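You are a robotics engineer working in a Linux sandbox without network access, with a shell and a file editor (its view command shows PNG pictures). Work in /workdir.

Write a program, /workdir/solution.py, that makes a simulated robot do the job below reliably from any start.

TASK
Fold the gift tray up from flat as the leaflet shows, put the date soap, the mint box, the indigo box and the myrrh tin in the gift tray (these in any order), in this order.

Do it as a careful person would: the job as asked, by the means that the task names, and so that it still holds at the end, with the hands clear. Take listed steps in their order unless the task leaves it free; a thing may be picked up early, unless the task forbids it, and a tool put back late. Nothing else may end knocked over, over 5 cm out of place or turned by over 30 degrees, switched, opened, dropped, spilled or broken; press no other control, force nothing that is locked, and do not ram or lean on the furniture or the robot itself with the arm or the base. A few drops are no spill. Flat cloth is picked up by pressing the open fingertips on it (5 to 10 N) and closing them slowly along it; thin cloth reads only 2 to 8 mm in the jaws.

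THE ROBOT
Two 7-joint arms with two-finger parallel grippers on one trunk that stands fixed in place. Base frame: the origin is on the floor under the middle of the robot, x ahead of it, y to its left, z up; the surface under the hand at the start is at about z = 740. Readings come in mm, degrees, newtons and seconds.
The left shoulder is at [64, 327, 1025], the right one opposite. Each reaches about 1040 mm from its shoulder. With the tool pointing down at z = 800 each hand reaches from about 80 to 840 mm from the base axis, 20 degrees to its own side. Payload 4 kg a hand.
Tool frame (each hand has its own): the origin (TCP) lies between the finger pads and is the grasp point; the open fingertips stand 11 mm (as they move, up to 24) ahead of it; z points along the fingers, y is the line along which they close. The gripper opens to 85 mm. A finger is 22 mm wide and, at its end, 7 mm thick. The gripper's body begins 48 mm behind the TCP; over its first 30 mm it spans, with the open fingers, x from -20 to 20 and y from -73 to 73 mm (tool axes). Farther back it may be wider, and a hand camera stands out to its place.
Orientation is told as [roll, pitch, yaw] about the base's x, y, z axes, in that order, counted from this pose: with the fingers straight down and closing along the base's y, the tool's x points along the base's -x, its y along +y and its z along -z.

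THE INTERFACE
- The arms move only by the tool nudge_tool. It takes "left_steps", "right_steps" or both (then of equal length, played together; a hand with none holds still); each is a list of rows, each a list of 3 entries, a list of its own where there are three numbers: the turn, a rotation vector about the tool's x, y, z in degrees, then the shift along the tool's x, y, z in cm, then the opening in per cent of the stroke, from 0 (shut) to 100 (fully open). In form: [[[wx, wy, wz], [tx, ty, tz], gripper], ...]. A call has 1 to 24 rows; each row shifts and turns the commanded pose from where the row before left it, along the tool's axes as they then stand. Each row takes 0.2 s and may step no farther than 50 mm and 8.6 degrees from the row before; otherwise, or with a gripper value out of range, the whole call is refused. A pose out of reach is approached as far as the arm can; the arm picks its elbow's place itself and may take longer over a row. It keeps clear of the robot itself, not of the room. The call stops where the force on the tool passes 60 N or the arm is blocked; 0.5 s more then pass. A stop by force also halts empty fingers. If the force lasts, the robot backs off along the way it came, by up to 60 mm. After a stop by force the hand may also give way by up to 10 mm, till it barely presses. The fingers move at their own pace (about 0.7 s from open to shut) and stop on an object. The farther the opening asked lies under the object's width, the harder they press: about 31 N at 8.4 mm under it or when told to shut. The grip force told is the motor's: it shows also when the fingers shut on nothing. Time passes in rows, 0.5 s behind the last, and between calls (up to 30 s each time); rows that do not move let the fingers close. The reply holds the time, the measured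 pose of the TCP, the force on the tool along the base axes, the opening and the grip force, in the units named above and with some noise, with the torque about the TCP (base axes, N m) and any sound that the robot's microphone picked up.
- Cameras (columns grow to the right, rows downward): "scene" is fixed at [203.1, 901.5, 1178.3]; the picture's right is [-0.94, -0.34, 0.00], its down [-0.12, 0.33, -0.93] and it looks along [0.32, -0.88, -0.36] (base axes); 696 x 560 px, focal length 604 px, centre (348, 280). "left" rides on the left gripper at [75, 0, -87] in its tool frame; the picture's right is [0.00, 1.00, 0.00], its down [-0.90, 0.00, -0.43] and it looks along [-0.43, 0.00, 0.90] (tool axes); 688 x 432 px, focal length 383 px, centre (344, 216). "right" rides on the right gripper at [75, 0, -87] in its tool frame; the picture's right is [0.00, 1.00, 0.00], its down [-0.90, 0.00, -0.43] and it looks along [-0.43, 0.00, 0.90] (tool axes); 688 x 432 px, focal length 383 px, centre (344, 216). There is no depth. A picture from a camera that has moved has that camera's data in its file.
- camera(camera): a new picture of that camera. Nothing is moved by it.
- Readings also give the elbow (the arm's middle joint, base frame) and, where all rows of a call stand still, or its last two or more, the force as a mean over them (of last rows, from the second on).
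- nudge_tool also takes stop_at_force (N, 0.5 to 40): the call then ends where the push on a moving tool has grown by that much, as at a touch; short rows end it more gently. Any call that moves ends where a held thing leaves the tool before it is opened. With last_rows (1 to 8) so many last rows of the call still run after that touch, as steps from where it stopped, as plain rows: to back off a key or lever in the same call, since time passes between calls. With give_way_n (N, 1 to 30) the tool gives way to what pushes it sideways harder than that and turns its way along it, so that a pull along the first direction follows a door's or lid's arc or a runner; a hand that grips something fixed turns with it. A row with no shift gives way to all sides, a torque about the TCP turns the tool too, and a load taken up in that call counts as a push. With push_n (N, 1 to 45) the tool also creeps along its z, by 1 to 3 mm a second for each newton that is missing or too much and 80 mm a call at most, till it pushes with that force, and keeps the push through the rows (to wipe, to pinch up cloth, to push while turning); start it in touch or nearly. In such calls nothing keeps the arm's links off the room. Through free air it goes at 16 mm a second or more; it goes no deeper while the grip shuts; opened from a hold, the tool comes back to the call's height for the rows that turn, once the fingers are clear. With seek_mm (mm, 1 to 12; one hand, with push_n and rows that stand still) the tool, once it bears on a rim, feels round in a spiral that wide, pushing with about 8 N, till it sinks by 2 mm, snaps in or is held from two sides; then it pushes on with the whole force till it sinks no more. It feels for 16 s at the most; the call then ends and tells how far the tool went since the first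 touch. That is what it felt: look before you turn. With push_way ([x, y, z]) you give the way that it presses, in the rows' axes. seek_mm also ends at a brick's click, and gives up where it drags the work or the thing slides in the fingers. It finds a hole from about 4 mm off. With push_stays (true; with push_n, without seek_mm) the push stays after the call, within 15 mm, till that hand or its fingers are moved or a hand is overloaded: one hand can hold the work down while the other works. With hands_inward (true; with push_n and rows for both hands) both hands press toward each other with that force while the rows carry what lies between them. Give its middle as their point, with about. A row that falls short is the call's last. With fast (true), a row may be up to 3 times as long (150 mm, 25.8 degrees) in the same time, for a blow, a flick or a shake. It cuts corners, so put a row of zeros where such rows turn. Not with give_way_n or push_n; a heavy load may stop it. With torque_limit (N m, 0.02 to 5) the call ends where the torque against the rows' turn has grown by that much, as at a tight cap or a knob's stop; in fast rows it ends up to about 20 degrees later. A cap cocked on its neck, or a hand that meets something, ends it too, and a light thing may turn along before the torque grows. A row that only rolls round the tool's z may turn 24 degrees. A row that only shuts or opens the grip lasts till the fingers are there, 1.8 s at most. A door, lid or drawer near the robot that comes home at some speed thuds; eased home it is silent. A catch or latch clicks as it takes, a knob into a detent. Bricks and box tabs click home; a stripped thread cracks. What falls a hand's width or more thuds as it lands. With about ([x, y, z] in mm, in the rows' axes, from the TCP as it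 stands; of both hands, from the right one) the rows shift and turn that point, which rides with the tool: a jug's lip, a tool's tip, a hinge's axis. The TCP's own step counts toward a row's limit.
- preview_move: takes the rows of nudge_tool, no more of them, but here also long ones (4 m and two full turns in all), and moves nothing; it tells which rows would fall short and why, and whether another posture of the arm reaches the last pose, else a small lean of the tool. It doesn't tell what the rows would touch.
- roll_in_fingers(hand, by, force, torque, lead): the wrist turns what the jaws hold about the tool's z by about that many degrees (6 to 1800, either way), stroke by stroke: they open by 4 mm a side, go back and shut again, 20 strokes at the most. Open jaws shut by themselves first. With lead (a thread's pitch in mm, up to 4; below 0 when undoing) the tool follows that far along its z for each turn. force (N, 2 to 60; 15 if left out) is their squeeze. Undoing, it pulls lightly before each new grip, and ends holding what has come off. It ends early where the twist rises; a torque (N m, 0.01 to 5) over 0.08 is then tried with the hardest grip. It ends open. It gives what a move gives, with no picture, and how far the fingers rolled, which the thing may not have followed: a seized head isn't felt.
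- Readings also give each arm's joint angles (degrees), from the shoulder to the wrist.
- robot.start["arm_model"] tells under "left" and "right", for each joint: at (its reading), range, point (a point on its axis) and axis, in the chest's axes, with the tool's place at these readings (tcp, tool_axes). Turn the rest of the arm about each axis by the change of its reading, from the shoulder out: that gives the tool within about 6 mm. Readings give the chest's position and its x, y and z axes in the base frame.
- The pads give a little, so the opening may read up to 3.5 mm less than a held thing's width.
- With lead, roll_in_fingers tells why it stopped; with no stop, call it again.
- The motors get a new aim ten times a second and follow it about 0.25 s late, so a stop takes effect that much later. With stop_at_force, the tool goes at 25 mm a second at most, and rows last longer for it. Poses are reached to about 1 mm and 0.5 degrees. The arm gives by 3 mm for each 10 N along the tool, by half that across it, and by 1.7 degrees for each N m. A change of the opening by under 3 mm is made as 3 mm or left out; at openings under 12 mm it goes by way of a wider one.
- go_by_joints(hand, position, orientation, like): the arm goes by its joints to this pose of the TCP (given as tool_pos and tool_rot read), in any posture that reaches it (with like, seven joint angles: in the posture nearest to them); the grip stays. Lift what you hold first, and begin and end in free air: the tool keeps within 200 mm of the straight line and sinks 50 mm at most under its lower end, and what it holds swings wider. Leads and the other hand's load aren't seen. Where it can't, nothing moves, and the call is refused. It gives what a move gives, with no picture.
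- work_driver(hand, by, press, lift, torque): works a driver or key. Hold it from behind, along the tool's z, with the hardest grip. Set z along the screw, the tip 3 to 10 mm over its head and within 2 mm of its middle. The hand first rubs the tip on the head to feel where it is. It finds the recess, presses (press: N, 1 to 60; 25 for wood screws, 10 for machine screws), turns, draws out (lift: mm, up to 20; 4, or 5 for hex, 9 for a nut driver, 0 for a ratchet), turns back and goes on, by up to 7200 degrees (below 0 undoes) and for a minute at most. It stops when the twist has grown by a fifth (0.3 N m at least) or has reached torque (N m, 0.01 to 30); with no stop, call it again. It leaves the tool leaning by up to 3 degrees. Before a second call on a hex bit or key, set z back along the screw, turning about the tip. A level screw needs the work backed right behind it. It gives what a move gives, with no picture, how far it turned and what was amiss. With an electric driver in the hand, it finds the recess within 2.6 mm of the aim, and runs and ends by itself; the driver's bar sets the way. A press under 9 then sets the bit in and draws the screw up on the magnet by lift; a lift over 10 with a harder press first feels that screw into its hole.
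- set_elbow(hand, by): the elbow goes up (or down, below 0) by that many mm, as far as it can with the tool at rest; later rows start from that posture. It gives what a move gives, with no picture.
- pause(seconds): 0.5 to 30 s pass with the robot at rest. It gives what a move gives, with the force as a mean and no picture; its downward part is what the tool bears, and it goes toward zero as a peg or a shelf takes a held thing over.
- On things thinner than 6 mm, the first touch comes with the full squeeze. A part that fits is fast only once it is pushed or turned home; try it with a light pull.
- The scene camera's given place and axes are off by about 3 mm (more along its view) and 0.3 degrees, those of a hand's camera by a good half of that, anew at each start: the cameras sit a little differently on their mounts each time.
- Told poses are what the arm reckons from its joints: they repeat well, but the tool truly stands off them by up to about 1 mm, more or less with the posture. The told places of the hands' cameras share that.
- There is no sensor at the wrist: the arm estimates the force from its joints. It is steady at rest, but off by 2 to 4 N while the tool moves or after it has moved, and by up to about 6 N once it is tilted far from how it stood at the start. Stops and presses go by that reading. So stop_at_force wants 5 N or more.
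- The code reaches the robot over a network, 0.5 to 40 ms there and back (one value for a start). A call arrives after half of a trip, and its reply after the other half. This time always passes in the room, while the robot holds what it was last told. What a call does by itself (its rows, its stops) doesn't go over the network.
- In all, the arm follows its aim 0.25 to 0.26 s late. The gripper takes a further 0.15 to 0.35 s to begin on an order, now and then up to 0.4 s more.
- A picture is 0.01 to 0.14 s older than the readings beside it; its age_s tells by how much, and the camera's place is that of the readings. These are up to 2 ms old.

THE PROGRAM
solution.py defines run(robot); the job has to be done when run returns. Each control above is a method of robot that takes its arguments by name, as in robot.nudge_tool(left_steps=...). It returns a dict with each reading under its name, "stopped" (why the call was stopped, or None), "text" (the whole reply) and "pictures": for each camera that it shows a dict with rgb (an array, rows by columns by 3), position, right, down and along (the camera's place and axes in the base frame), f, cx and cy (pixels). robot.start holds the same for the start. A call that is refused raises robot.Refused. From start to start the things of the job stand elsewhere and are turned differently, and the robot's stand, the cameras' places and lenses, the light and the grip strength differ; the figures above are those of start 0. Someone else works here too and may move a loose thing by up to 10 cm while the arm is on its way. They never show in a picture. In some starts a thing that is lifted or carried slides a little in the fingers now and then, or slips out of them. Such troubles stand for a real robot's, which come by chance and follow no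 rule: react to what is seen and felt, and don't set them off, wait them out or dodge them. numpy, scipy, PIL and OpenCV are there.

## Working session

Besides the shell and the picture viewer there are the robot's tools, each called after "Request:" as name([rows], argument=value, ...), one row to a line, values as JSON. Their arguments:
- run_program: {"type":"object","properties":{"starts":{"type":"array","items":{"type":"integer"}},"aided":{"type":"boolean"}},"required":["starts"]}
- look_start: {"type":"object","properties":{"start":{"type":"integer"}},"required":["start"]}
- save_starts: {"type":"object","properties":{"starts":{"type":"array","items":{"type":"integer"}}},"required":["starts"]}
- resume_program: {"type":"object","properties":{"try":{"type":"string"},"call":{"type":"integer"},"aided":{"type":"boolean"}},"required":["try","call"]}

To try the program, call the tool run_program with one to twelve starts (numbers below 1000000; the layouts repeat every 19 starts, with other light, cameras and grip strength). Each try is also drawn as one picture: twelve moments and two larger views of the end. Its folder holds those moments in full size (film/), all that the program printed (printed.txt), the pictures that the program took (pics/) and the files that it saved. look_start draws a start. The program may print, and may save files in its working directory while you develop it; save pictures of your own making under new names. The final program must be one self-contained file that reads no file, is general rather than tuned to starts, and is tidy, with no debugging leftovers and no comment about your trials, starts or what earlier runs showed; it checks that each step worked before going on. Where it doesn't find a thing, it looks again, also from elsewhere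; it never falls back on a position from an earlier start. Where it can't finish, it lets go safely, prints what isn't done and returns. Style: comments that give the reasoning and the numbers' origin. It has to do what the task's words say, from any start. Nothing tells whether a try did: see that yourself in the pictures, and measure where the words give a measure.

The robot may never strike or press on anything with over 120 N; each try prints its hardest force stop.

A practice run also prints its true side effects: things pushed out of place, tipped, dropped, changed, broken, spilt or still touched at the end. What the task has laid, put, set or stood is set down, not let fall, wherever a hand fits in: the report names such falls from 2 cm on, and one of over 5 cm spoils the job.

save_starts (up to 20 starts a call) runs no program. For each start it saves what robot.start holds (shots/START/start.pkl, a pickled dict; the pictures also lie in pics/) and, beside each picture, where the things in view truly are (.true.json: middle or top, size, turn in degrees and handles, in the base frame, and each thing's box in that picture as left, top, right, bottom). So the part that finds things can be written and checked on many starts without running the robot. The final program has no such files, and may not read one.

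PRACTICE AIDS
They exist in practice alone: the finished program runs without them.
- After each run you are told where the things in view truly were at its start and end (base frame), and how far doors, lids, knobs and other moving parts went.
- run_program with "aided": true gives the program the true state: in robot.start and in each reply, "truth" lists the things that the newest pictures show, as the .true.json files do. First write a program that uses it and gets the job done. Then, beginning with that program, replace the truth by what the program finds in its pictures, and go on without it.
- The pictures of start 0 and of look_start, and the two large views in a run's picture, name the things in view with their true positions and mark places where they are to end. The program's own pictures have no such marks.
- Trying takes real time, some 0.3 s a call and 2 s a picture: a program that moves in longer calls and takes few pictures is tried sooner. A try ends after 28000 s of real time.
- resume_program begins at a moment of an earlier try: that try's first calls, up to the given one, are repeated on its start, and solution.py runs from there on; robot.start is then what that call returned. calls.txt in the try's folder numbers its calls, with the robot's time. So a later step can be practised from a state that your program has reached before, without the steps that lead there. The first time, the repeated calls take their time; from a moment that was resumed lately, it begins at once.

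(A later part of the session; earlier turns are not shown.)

```bash
cd /workdir && ls && wc -l src/*.py && cat build.sh && grep -E "squeeze|pressed|rolled|TEXT" runs/045_start45/log.txt | cut -c1-260 | head -60
```

```text
__pycache__
build.sh
ed.py
exp.py
exp_full.py
lib0.py
lib1.py
lib2.py
mkstate.py
mock.py
mont.py
off.py
pics
py
replay.py
runs
shots
sl.sh
solution.py
src
src_bak1
src_bak2
start0
ti.py
tr.py
tv2.py
vis0.py
   45 src/a_base.py
  337 src/b_vision.py
  164 src/c_hand.py
  442 src/d_fold.py
  240 src/e_pack.py
   11 src/x_trial.py
   14 src/y_state.py
   55 src/z_debug.py
 1308 total
#!/bin/bash
cd /workdir
if [ $# = 0 ]; then cat src/[a-e]_*.py | grep -v 'self\.note(' | python -c "import sys; print(sys.stdin.read().replace('    def note(self, *what):\n        pass\n\n',''),end='')" > solution.py
else cat src/[a-e]_*.py > solution.py; fi
for f in "$@"; do cat src/$f.py >> solution.py; done
python -m py_compile solution.py
[347 618s] rolled | x=464 y=-14 yaw=-3 t-=103 i-=52 o-=90 e--=90 e+-=90 e-+=87 w-=86 e++=83 w+=86 | F [-5  5 21] [0 0 3]
[348 618s] squeeze 20 21.1 | x=464 y=-14 yaw=-3 i-=57 o-=90 t-=103 e--=90 e+-=90 e-+=87 w-=86 e++=83 w+=86 | F [-5  5 21] [-1  1  3]
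[349 619s] squeeze 16 18.2 | x=464 y=-14 yaw=-3 i-=64 o-=89 t-=100 e--=90 e+-=90 e-+=87 w-=86 e++=83 w+=86 | F [-5  5 21] [1 4 3]
[350 621s] squeeze 13 15.5 | x=464 y=-14 yaw=-3 i-=77 o-=89 t-=90 e--=90 e+-=90 e-+=87 w-=86 e++=83 w+=86 | F [-5  5 21] [0 3 2]
[351 622s] squeeze 11 12.5 | x=464 y=-14 yaw=-3 i-=91 o-=89 t-=80 e--=90 e+-=90 e-+=87 w-=86 e++=83 w+=86 | F [-5  5 21] [ 2  3 -2]
[352 623s] squeeze 9 9.6 | x=464 y=-14 yaw=-3 i-=101 t-=74 o-=89 e--=90 e+-=90 e-+=87 w-=86 e++=83 w+=86 | F [-5  5 21] [ 1  4 -3]
[354 625s] squeeze 6 6.9 | x=464 y=-15 yaw=-3 t-=83 i-=97 o-=90 e--=90 e+-=90 e-+=87 w-=86 e++=83 w+=86 | F [-5  5 21] [ 0  2 -2]
[356 628s] squeeze 0 6.3 | x=464 y=-15 yaw=-3 t-=83 i-=98 o-=90 e--=90 e+-=90 e-+=87 w-=86 e++=83 w+=86 | F [-5  5 21] [ 1  6 -1]
   TEXT 360 heard: click, click
[361 634s] pressed 2 | x=464 y=-15 yaw=-3 t-=90 i-=90 o-=89 e--=90 e+-=90 e-+=87 w-=87 e++=83 w+=87 | F [-5  5 21] [-1  1  2]
[414 735s] rolled | x=460 y=-12 yaw=-5 t+=104 i+=49 o+=90 e-+=90 e++=90 i-=90 o-=90 e--=90 t-=90 w-=87 | F [0 1 2] [-6 -3 20]
[415 736s] squeeze 20 20.1 | x=460 y=-12 yaw=-5 i+=57 o+=90 t+=103 e-+=90 e++=90 i-=90 o-=90 e--=90 t-=90 w-=87 | F [-1  0  3] [-6 -3 20]
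[416 737s] squeeze 16 18.2 | x=460 y=-12 yaw=-5 i+=63 o+=89 t+=100 e-+=90 e++=90 i-=90 o-=90 e--=90 t-=90 w-=87 | F [-1 -1  2] [-6 -3 20]
[417 738s] squeeze 13 16.5 | x=460 y=-12 yaw=-5 i+=74 o+=89 t+=92 e-+=90 e++=90 i-=90 o-=90 e--=90 t-=90 w-=87 | F [-1 -2  0] [-6 -3 20]
[418 740s] squeeze 11 13.2 | x=460 y=-12 yaw=-5 i+=89 t+=82 o+=89 e-+=90 e++=90 i-=90 o-=90 e--=90 t-=90 w-=87 | F [-1 -2 -2] [-6 -3 20]
[419 741s] squeeze 9 10.6 | x=460 y=-12 yaw=-5 i+=100 t+=75 o+=89 e-+=90 e++=90 i-=90 o-=90 e--=90 t-=90 w-=87 | F [ 0 -2 -6] [-6 -3 20]
[420 742s] squeeze 6 6.9 | x=460 y=-11 yaw=-5 t+=74 i+=106 o+=90 e-+=90 e++=90 i-=90 o-=90 t-=90 e--=90 w-=87 | F [ 0 -1 -6] [-6 -3 20]
[421 743s] squeeze 0 6.9 | x=460 y=-10 yaw=-5 t+=74 i+=106 o+=90 e-+=90 e++=90 i-=90 o-=90 t-=90 e--=90 w-=87 | F [ 2 -4 -6] [-6 -3 20]
[426 750s] pressed 0 | x=460 y=-10 yaw=-5 i+=60 t+=58 i-=90 o+=51 e-+=88 o-=90 e++=87 t-=90 e--=90 w-=87 | F [-1  2  1] [-6 -3 20]
[459 806s] rolled | x=459 y=-11 yaw=-5 t+=78 i+=78 o+=90 e-+=90 e++=90 i-=90 o-=90 t-=90 e+-=90 e--=90 | F [1 3 0] [-4 -5 20]
[460 807s] squeeze 20 20.1 | x=459 y=-11 yaw=-5 i+=81 o+=90 t+=80 e-+=90 e++=90 i-=90 o-=90 t-=90 e+-=90 e--=90 | F [2 4 1] [-4 -5 20]
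[461 808s] squeeze 16 15.8 | x=459 y=-11 yaw=-5 i+=84 o+=89 t+=82 e-+=90 e++=90 i-=90 o-=90 t-=90 e+-=90 e--=90 | F [0 2 0] [-4 -5 20]
[462 810s] squeeze 13 13.2 | x=459 y=-11 yaw=-5 i+=88 o+=89 t+=82 e-+=90 e++=90 i-=90 o-=90 t-=90 e+-=90 e--=90 | F [ 0 -1 -1] [-4 -5 20]
[463 811s] squeeze 11 11.2 | x=459 y=-11 yaw=-5 i+=96 t+=77 o+=89 e-+=90 e++=90 i-=90 o-=90 t-=90 e+-=90 e--=90 | F [ 0 -2 -1] [-4 -5 20]
[465 812s] squeeze 9 9.2 | x=459 y=-10 yaw=-5 t+=73 i+=106 o+=90 e-+=90 e++=90 i-=90 o-=90 t-=90 e+-=90 e--=90 | F [ 1  3 -1] [-4 -5 20]
[466 814s] squeeze 6 6.9 | x=459 y=-10 yaw=-5 t+=79 i+=101 o+=90 e-+=90 e++=90 i-=90 o-=90 t-=90 e+-=90 e--=90 | F [0 2 0] [-4 -5 20]
[467 815s] squeeze 0 6.3 | x=459 y=-10 yaw=-5 t+=79 i+=101 o+=90 e-+=90 e++=90 i-=90 o-=90 t-=90 e+-=90 e--=90 | F [ 0 -4 -6] [-4 -5 20]
   TEXT 471 heard: click, click
[472 822s] pressed 2 | x=459 y=-10 yaw=-5 t+=89 i+=91 o+=90 i-=90 e-+=90 o-=90 e++=90 t-=90 e+-=90 e--=90 | F [ 0  2 -2] [-4 -5 20]
```

```bash
cd /workdir && cat src/a_base.py src/b_vision.py
```

```text
from collections import namedtuple
from contextlib import contextmanager, suppress

import cv2
import numpy as np
from scipy.ndimage import map_coordinates
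from scipy.spatial.transform import Rotation

TABLE = 740.0                        # height of the table top (task text)
PLATE = 165.0                        # x where the plate that carries the arms ends, level with the table
X, Y, Z = np.eye(3)
DOWN = np.diag([-1.0, 1.0, -1.0])    # tool axes with the fingers straight down


class Trouble(Exception):
    """A step did not go as it should."""


def sin(degrees):
    return np.sin(np.radians(degrees))


def cos(degrees):
    return np.cos(np.radians(degrees))


def turn(axis, degrees):
    return Rotation.from_rotvec(axis * degrees, degrees=True).as_matrix()


def wrap(degrees, period=180):
    return (degrees + period / 2) % period - period / 2


class Frame:
    """Axes that lie on the table: a (about ahead), b (about to the left) and the height."""

    def __init__(self, x, y, yaw):
        self.origin, self.yaw, self.axes = np.array([x, y, TABLE]), yaw, turn(Z, yaw)

    def world(self, points):
        return self.origin + np.asarray(points, float) @ self.axes.T

    def local(self, points):
        return (np.asarray(points, float) - self.origin) @ self.axes


# ---------------------------------------------------------------- shapes
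# A thing's state is a dict: x, y and yaw, and for the tray the angle of every crease
# (0 = flat, 90 = folded). `side` is -1 for the long wall nearer the robot and +1 for the
# farther one; `end` is -1 for the right end and +1 for the left one.

SIGNS = (-1, 1)
FLAT = {key: 0.0 for i in SIGNS for key in
        [('wall', i), ('outer', i), ('top', i), ('inner', i), ('ear', i, -1), ('ear', i, 1)]}

# The blank, in mm: half the floor, and the panels' lengths from crease to crease or edge.
HALF_A, HALF_B = 66.0, 105.7
WALL, OUTER, TOP, INNER = 52.0, 52.3, 4.7, 50.0
EAR_HINGE = 103.4
EAR = ((50.7, 0), (48, 37), (34.7, 61.6), (6, 61.6), (1.7, 57), (1.7, 0))   # (height, length)

# The things to pack: length, width and height in mm.
SOAP, MINT, INDIGO, TIN = 'date soap', 'mint box', 'indigo box', 'myrrh tin'
SIZES = {SOAP: (55, 50, 34), MINT: (52, 42, 44), INDIGO: (50, 40, 30), TIN: (50, 50, 32)}


def frame_of(state):
    return Frame(state['x'], state['y'], state['yaw'])


def tray_panels(state):
    """The corners of the card's panels, in the middle of its 2 mm of thickness."""
    panels = [[(a * HALF_A, b * HALF_B, 1) for a, b in ((-1, -1), (1, -1), (1, 1), (-1, 1))]]
    for side in SIGNS:
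        foot, angle = np.array([side * HALF_A, 0, 1]), state['wall', side]
        up = side * cos(angle) * X + sin(angle) * Z
        inward = -side * sin(angle) * X + cos(angle) * Z
        panels.append([foot + h * up + e * EAR_HINGE * Y for h, e in ((0, -1), (WALL, -1), (WALL, 1), (0, 1))])
        for end in SIGNS:
            angle = state['ear', side, end]
            along = end * cos(angle) * Y + sin(angle) * inward
            panels.append([foot + end * EAR_HINGE * Y + h * up + r * along for h, r in EAR])
    for end in SIGNS:
        hinge, slope = np.array([0, end * HALF_B, 1]), 0
        for part, length, near, far in (('outer', OUTER, 67, 67), ('top', TOP, 64, 64), ('inner', INNER, 64, 61)):
            slope += state[part, end]
            edge = hinge + length * (end * cos(slope) * Y + sin(slope) * Z)
            panels.append([hinge - near * X, edge - far * X, edge + far * X, hinge + near * X])
            hinge = edge
    frame = frame_of(state)
    return [frame.world(corners) for corners in panels]


def normal_of(face):
    normal = np.cross(face[1] - face[0], face[-1] - face[0])
    return normal / np.linalg.norm(normal)


def tray_faces(state, view):
    """The red faces that a camera sees: 1 mm from each panel's middle, on the camera's side."""
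    panels = tray_panels(state)
    return [p + n * np.clip(n @ (view.eye - p[0]) / 10, -1, 1) for p, n in zip(panels, map(normal_of, panels))]


def stances(name):
    """The item's length, width and height as it stands, and as it may lie after a fall."""
    length, width, height = SIZES[name]
    return list(dict.fromkeys([(length, width, height), (length, height, width), (width, height, length)]))


def is_round(item):
    return item['size'] == SIZES[TIN]


def item_faces(name, item):
    """A box or (the standing tin) a prism of 12 sides. Of the bright things only the top stands out;
    a tin on its side is widest at half its height."""
    length, width, height = item['size']
    if is_round(item):
        plan = [(0.51 * width * cos(t), 0.51 * width * sin(t)) for t in range(0, 360, 30)]
    else:
        plan = [(a * length / 2, b * width / 2) for a, b in ((-1, -1), (1, -1), (1, 1), (-1, 1))]
        height /= 2 if name == TIN else 1
    top, foot = (frame_of(item).world([(a, b, item['z'] + h) for a, b in plan]) for h in (height, 0))
    sides = [np.array([top[i - 1], top[i], foot[i], foot[i - 1]]) for i in range(len(plan))]
    return [top] if name in (SOAP, TIN) else [top] + sides


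# ---------------------------------------------------------------- seeing

class View:
    """A picture, balanced so that the grey table reads about 1 in all three colours.

    `fix` is the camera's mounting error: a shift (mm) and a turn (degrees) in its own axes."""

    def __init__(self, picture, fix=np.zeros(6)):
        self.told = np.array(picture['position'], float), np.array([picture[k] for k in ('right', 'down', 'along')])
        self.focus, self.centre = picture['f'], np.array([picture['cx'], picture['cy']]) - 0.5
        self.mount(fix)
        rgb = cv2.GaussianBlur(picture['rgb'].astype(np.float32), (0, 0), 0.8)
        pixels = rgb[::4, ::4].reshape(-1, 3)
        grey = pixels[(pixels.min(1) > 0.62 * pixels.max(1)) & (pixels.max(1) > 65)]
        level = np.float32(np.median(grey, 0) if len(grey) > 100 else [128] * 3)
        self.rgb = np.minimum(rgb / level, 255 / level.max())      # burnt-out white stays white
        self.bright = self.rgb.max(2)
        r, g, b = np.moveaxis(self.rgb, 2, 0)
        # Red, but not the orange of the table's stains or of the floor, which gives about 0.
        self.red = np.minimum(r - g, r - 2 * g + b)
        # 0 where the black fingers hide the view; card in shade is as dark, but still red.
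        self.clear = np.float32((self.bright > 0.4) | (self.red > 0.4 * self.bright + 0.02))
        # Card is high in this, whether lit or in shade; the table is low.
        self.rim = np.where(self.clear, self.red - g, np.nan)

    def mount(self, fix):
        eye, axes = self.told
        self.eye, self.axes = eye + fix[:3] @ axes, Rotation.from_rotvec(fix[3:], degrees=True).as_matrix() @ axes

    def project(self, points):
        q = (points - self.eye) @ self.axes.T
        return self.centre + self.focus * q[..., :2] / np.maximum(q[..., 2:], 1.0)

    @staticmethod
    def at(image, pixels):
        """The image's values at these pixels; NaN outside it."""
        return map_coordinates(image, [pixels[..., 1], pixels[..., 0]], order=1, cval=np.nan)

    def plan(self, image, corner, size, height, step):
        """The image as a map of the level plane at that height: rows along x, columns along y."""
        x, y = np.meshgrid(*(c + np.arange(0, s, step) for c, s in zip(corner, size)), indexing='ij')
        return self.at(image, self.project(np.dstack([x, y, np.full(x.shape, TABLE + height)])))

    def card(self):
        """+1 where the picture is red, -1 where it is not, 0 where something black hides the view."""
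        return np.clip((self.red / (self.bright + 0.05) - 0.27) * 10, -1, 1) * self.clear

    def hues(self):
        """How green, blue and yellow each pixel is; logarithms, so that shade does not count."""
        r, g, b = np.moveaxis(np.log(self.rgb + 0.1), 2, 0)
        lit = np.clip(self.bright * 8 - 1.6, 0, 1)
        return {MINT: lit * (g - np.maximum(r, b - 0.1)), INDIGO: lit * (b - np.maximum(r, g)),
                TIN: lit * (np.minimum(r, g) - b)}

    def ink(self, name):
        """An image in which the item is higher than the table. Glare may bleach the tin's lid, and the
        soap is nearly grey, but both tops are brighter than the table."""
        if name in (MINT, INDIGO):
            return np.clip(self.hues()[name], 0.015, 0.12) * 3
        light = np.log(np.maximum(self.rgb[..., :2].mean(2), 0.5))
        return light + 0.3 * np.clip(self.hues()[TIN], 0, 0.8) if name == TIN else light


def silhouette(polygons, size):
    image = np.zeros(size, np.float32)
    for corners in polygons:
        cv2.fillPoly(image, [np.round(np.clip(corners, -4e3, 4e3) * 8).astype(np.int32)], 1.0, shift=3)
    return image


def rim_points(faces, view, spacing, glossy=False):
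    """Points of the faces' outline in the picture, as weights of their corners, their outward normals, and how
    many there would be if nothing hid them. A glossy face seen at under 20 degrees only mirrors the table."""
    corners, pixels = np.vstack(faces), [view.project(face) for face in faces]
    weights, normals, first = [], [], 0
    for face, uv in zip(faces, pixels):
        ray = view.eye - face[0]
        grazed = glossy and abs(normal_of(face) @ ray) < sin(20) * np.linalg.norm(ray)
        for i in range(0 if grazed else len(face)):
            j = (i + 1) % len(face)
            du, dv = uv[j] - uv[i]
            normal = np.array([dv, -du]) / max(np.hypot(du, dv), 1e-6)
            count = int(np.linalg.norm(face[j] - face[i]) / spacing) * (np.hypot(du, dv) > 4)
            for t in np.arange(1, count + 1) / (count + 1):
                weights.append(np.bincount([first + i, first + j], [1 - t, t], len(corners)))
                normals.append(normal * np.sign(normal @ (uv[i] - uv.mean(0))))
        first += len(face)
    weights, normals = np.reshape(weights, (-1, len(corners))), np.reshape(normals, (-1, 2))
    cover, uv = silhouette(pixels, view.red.shape), view.project(weights @ corners)
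    outer = ~(view.at(cover, uv + 2.5 * normals) + view.at(cover, uv + 5 * normals) > 0)
    lit = view.at(view.clear, uv + 4 * normals) > 0.5      # in the picture, and not behind a finger
    return weights[outer & lit], normals[outer & lit], outer.sum()


def find_edges(view, ink, uv, normals, reach, least):
    """Along each normal, the place where the ink falls most steeply, and whether it falls by `least`."""
    steps = np.arange(-reach - 2, reach + 2.1, 0.5)
    lines = uv[:, None] + steps[:, None] * normals[:, None]
    profile = view.at(ink, lines)
    good = (profile[:, :-8] - profile[:, 8:] > least) & (view.at(view.clear, lines[:, 8:]) > 0.5)
    slope = np.nan_to_num(profile[:, 2:-6] - profile[:, 6:-2])
    best = np.argmax(np.where(good, slope, -9), 1)
    rows, k = np.arange(len(uv)), np.clip(best, 1, slope.shape[1] - 2)
    a, b, c = (slope[rows, k + d] for d in (-1, 0, 1))
    offset = steps[4:-4][k] + 0.25 * np.clip((c - a) / np.maximum(2 * b - a - c, 1e-6), -1, 1)
    return uv + offset[:, None] * normals, good[rows, best] & (best == k)


def fit_outline(inked, shape, guess, spread, least, reaches=(12, 7, 4, 3, 7), spacing=6, item=False):
    """Adjusts the entries of `guess` that `spread` names (with their expected errors) till the shape's
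    outline lies on the edges in the (view, ink) pairs, sought within one reach (pixels) after another.
    Returns the state, the share of the outline that has an edge within the last reach, and the errors
    that are left. Of an item, hidden parts count as missed."""
    def match(reach):
        matches, total = [], 0
        for view, ink in inked:
            faces = shape({**guess, **dict(zip(keys, x))}, view)
            weights, normals, count = rim_points(faces, view, spacing, glossy=item)
            targets, found = find_edges(view, ink, view.project(weights @ np.vstack(faces)), normals, reach, least)
            matches.append((view, weights[found], normals[found], targets[found]))
            total += count if item else len(weights)
        return matches, sum(len(m[1]) for m in matches) / max(total, 12)

    def misses(values, matches):
        state = {**guess, **dict(zip(keys, values))}
        return np.concatenate([((view.project(w @ np.vstack(shape(state, view))) - t) * n).sum(1)
                               for view, w, n, t in matches])
    keys, sigma = list(spread), np.array(list(spread.values()), float)
    x = start = np.array([guess[k] for k in keys], float)
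    for reach in reaches[:-1]:
        matches, before = match(reach)[0], x
        miss = misses(x, matches)
        slopes = np.array([misses(x + 0.1 * e, matches) - miss for e in np.eye(len(x))]).T * 10
        for _ in range(5):
            left = miss + slopes @ (x - before)
            # Far misses count less; and as neighbouring points err alike, each counts as 2 px uncertain.
            trust = 1 / (1 + (4 * left / reach) ** 2) / 2 ** 2
            normal = slopes.T @ (trust[:, None] * slopes) + np.diag(sigma ** -2)
            x = x - np.linalg.solve(normal, slopes.T @ (trust * left) + (x - start) / sigma ** 2)
    errors = np.sqrt(np.diag(np.linalg.inv(normal)))
    return {**guess, **dict(zip(keys, x))}, match(reaches[-1])[1], dict(zip(keys, errors))


def search_tray(views, state, radius, yaws, step=4):
    """The place within `radius` and the yaw where the tray's silhouette covers most red and least else."""
    middle, half = np.array([state['x'], state['y']]), 260
    maps = [np.nan_to_num(v.plan(v.card(), middle - radius - half, [2 * (radius + half)] * 2, 2, step)) for v in views]
    best = (-np.inf, state)
    for yaw in yaws:
        score = 0
        for view, evidence in zip(views, maps):
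            cast = [view.eye + (f - view.eye) * (TABLE + 2 - view.eye[2]) / (f[:, 2:] - view.eye[2])
                    for f in tray_faces({**state, 'yaw': yaw}, view)]
            mask = silhouette([(c[:, :2] - middle + half)[:, ::-1] / step for c in cast], (2 * half // step,) * 2)
            fringe = cv2.dilate(mask, np.ones((7, 7))) - mask
            score = score + cv2.matchTemplate(evidence, mask - fringe, cv2.TM_CCORR)
        if score.max() > best[0]:
            x, y = middle - radius + step * np.array(np.unravel_index(score.argmax(), score.shape))
            best = (score.max(), {**state, 'x': x, 'y': y, 'yaw': yaw})
    return best[1]


def scan_crease(views, state, key, angles):
    """The crease's angle that explains the red best; the expected one wins where none is clearly better."""
    def score(angle):
        return sum((evidence * silhouette([v.project(f) for f in tray_faces({**state, key: angle}, v)],
                                          evidence.shape)).sum() for v, evidence in cards)
    cards = [(v, v.card()) for v in views]
    best = max(angles, key=score)
    return best if score(best) > score(state[key]) + 250 else state[key]


def blobs(view, ink, height, edge):
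    """Places on the table where the ink is higher than at all but one of eight places 48 mm around: (x, y, by)."""
    step, corner = 3, np.array([150, -750])
    unhidden = np.where(view.clear, ink, np.maximum(ink, 0))       # behind the fingers, assume table
    plan = view.plan(unhidden, corner, (800, 1500), height, step)
    places = np.dstack(np.indices(plan.shape)) * step + corner
    core = cv2.blur(np.nan_to_num(plan, nan=-1), (9, 9))
    around = cv2.blur(np.nan_to_num(plan, nan=0), (4, 4))
    ring = np.sort([np.roll(around, (round(16 * cos(t)), round(16 * sin(t))), (0, 1)) for t in range(0, 360, 45)], 0)
    contrast = (core - ring[-2]) * ((places - edge.origin[:2]) @ edge.axes[:2, 0] > 0)
    for _ in range(8):
        peak = np.unravel_index(contrast.argmax(), contrast.shape)
        by, near = contrast[peak], np.linalg.norm(places - places[peak], axis=2)
        if by < 0.08:
            return
        yield *np.average(places[near < 25], 0, np.maximum(contrast[near < 25] - 0.7 * by, 0)), by
        contrast[near < 50] = 0


def find_item(view, name, edge, sizes, floor=0.0):
    """The item's state in this view, in one of these stances, and how sure that is (0 to 1); or (None, 0)."""
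    def has_colour(guess):
        top = silhouette([view.project(item_faces(name, guess)[0])], ink.shape) > 0
        green, blue, yellow = (np.percentile(hues[k][top], 75) for k in (MINT, INDIGO, TIN))
        if max(green, blue) > 0.06:
            return name == (MINT if green > 0.06 else INDIGO)
        return (name == SOAP and yellow < 0.45) or (name == TIN and yellow > 0.15)
    ink, hues, best = view.ink(name), view.hues(), (None, 0)
    least = 0.8 if name == SOAP else 0.7       # the leaflet's white fields match the soap on three sides
    for x, y, by in blobs(view, ink, floor + sizes[0][2] - 4, edge):
        if not has_colour(dict(x=x, y=y, z=floor, yaw=0, size=sizes[0])):
            continue
        reach = round(11 * view.focus / np.linalg.norm(view.eye - (x, y, TABLE + 30)))      # 11 mm
        for size in sizes:
            guess = dict(x=x, y=y, z=floor, size=size)
            for yaw in (0,) if is_round(guess) else range(0, 180, 30):
                item, share, _ = fit_outline([(view, ink)], lambda s, v: item_faces(name, s), dict(guess, yaw=yaw),
                                             dict(x=8, y=8, yaw=1 if is_round(guess) else 20), 0.3 * by,
                                             (reach, 7, 5, 4, 3), spacing=5, item=True)
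                share -= 0.1 * (size != sizes[0])
                if share > max(best[1], least):
                    best = (item, share)
            if best[1] > 0.85:
                return best
    return best


def find_edge(views):
    """The table's front edge, as a frame at y = 0 whose a axis points into the table; None if not seen."""
    points, start = [], PLATE + 12
    for view in views:
        # The table is the only thing here with much blue in it: the floor is brown, the card red.
        blue = view.plan(view.rgb[..., 2], (start, -420), (300, 840), 0, 1)[:, ::10]
        for y, column in zip(range(-420, 420, 10), blue.T):
            rise = np.nan_to_num(column[6:] - column[:-6])
            wide = np.convolve(column > 0.55, np.ones(14), 'valid')[6:] == 14
            hits = np.flatnonzero((rise[:len(wide)] > 0.3) & wide)
            if len(hits):
                slope = np.maximum(np.nan_to_num(np.diff(column[hits[0]:hits[0] + 11])), 1e-6) ** 2
                points.append((start + hits[0] + 0.5 + np.average(range(len(slope)), weights=slope), y))
    if len(points) < 15:
        return None
    x, y = np.transpose(points)
    slope, offset = max(((s, o) for s in np.linspace(-0.3, 0.3, 61) for o in (x - s * y)[::2]),
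                        key=lambda line: (abs(x - line[0] * y - line[1]) < 3).sum())
    for _ in range(2):
        on = abs(x - slope * y - offset) < 3
        slope, offset = np.polyfit(y[on], x[on], 1)
    return Frame(offset, 0, -np.degrees(np.arctan(slope))) if on.sum() >= 15 else None


MAP_CORNER, MAP_SIZE, MAP_STEP = np.array([160, -740]), (800, 1480), 4


def bare_table(views):
    """A map of how far each place is from anything but bare table (grey, or stained orange)."""
    bare = False
    for view in views:
        plain = (view.rgb[..., 2] > 0.45) & (view.red < 0.15) & (view.bright < 1.5)
        bare = bare | (view.plan(np.float32(plain), MAP_CORNER, MAP_SIZE, 0, MAP_STEP) > 0.5)
    return cv2.distanceTransform(cv2.medianBlur(np.uint8(bare), 3), cv2.DIST_L2, 5) * MAP_STEP
```

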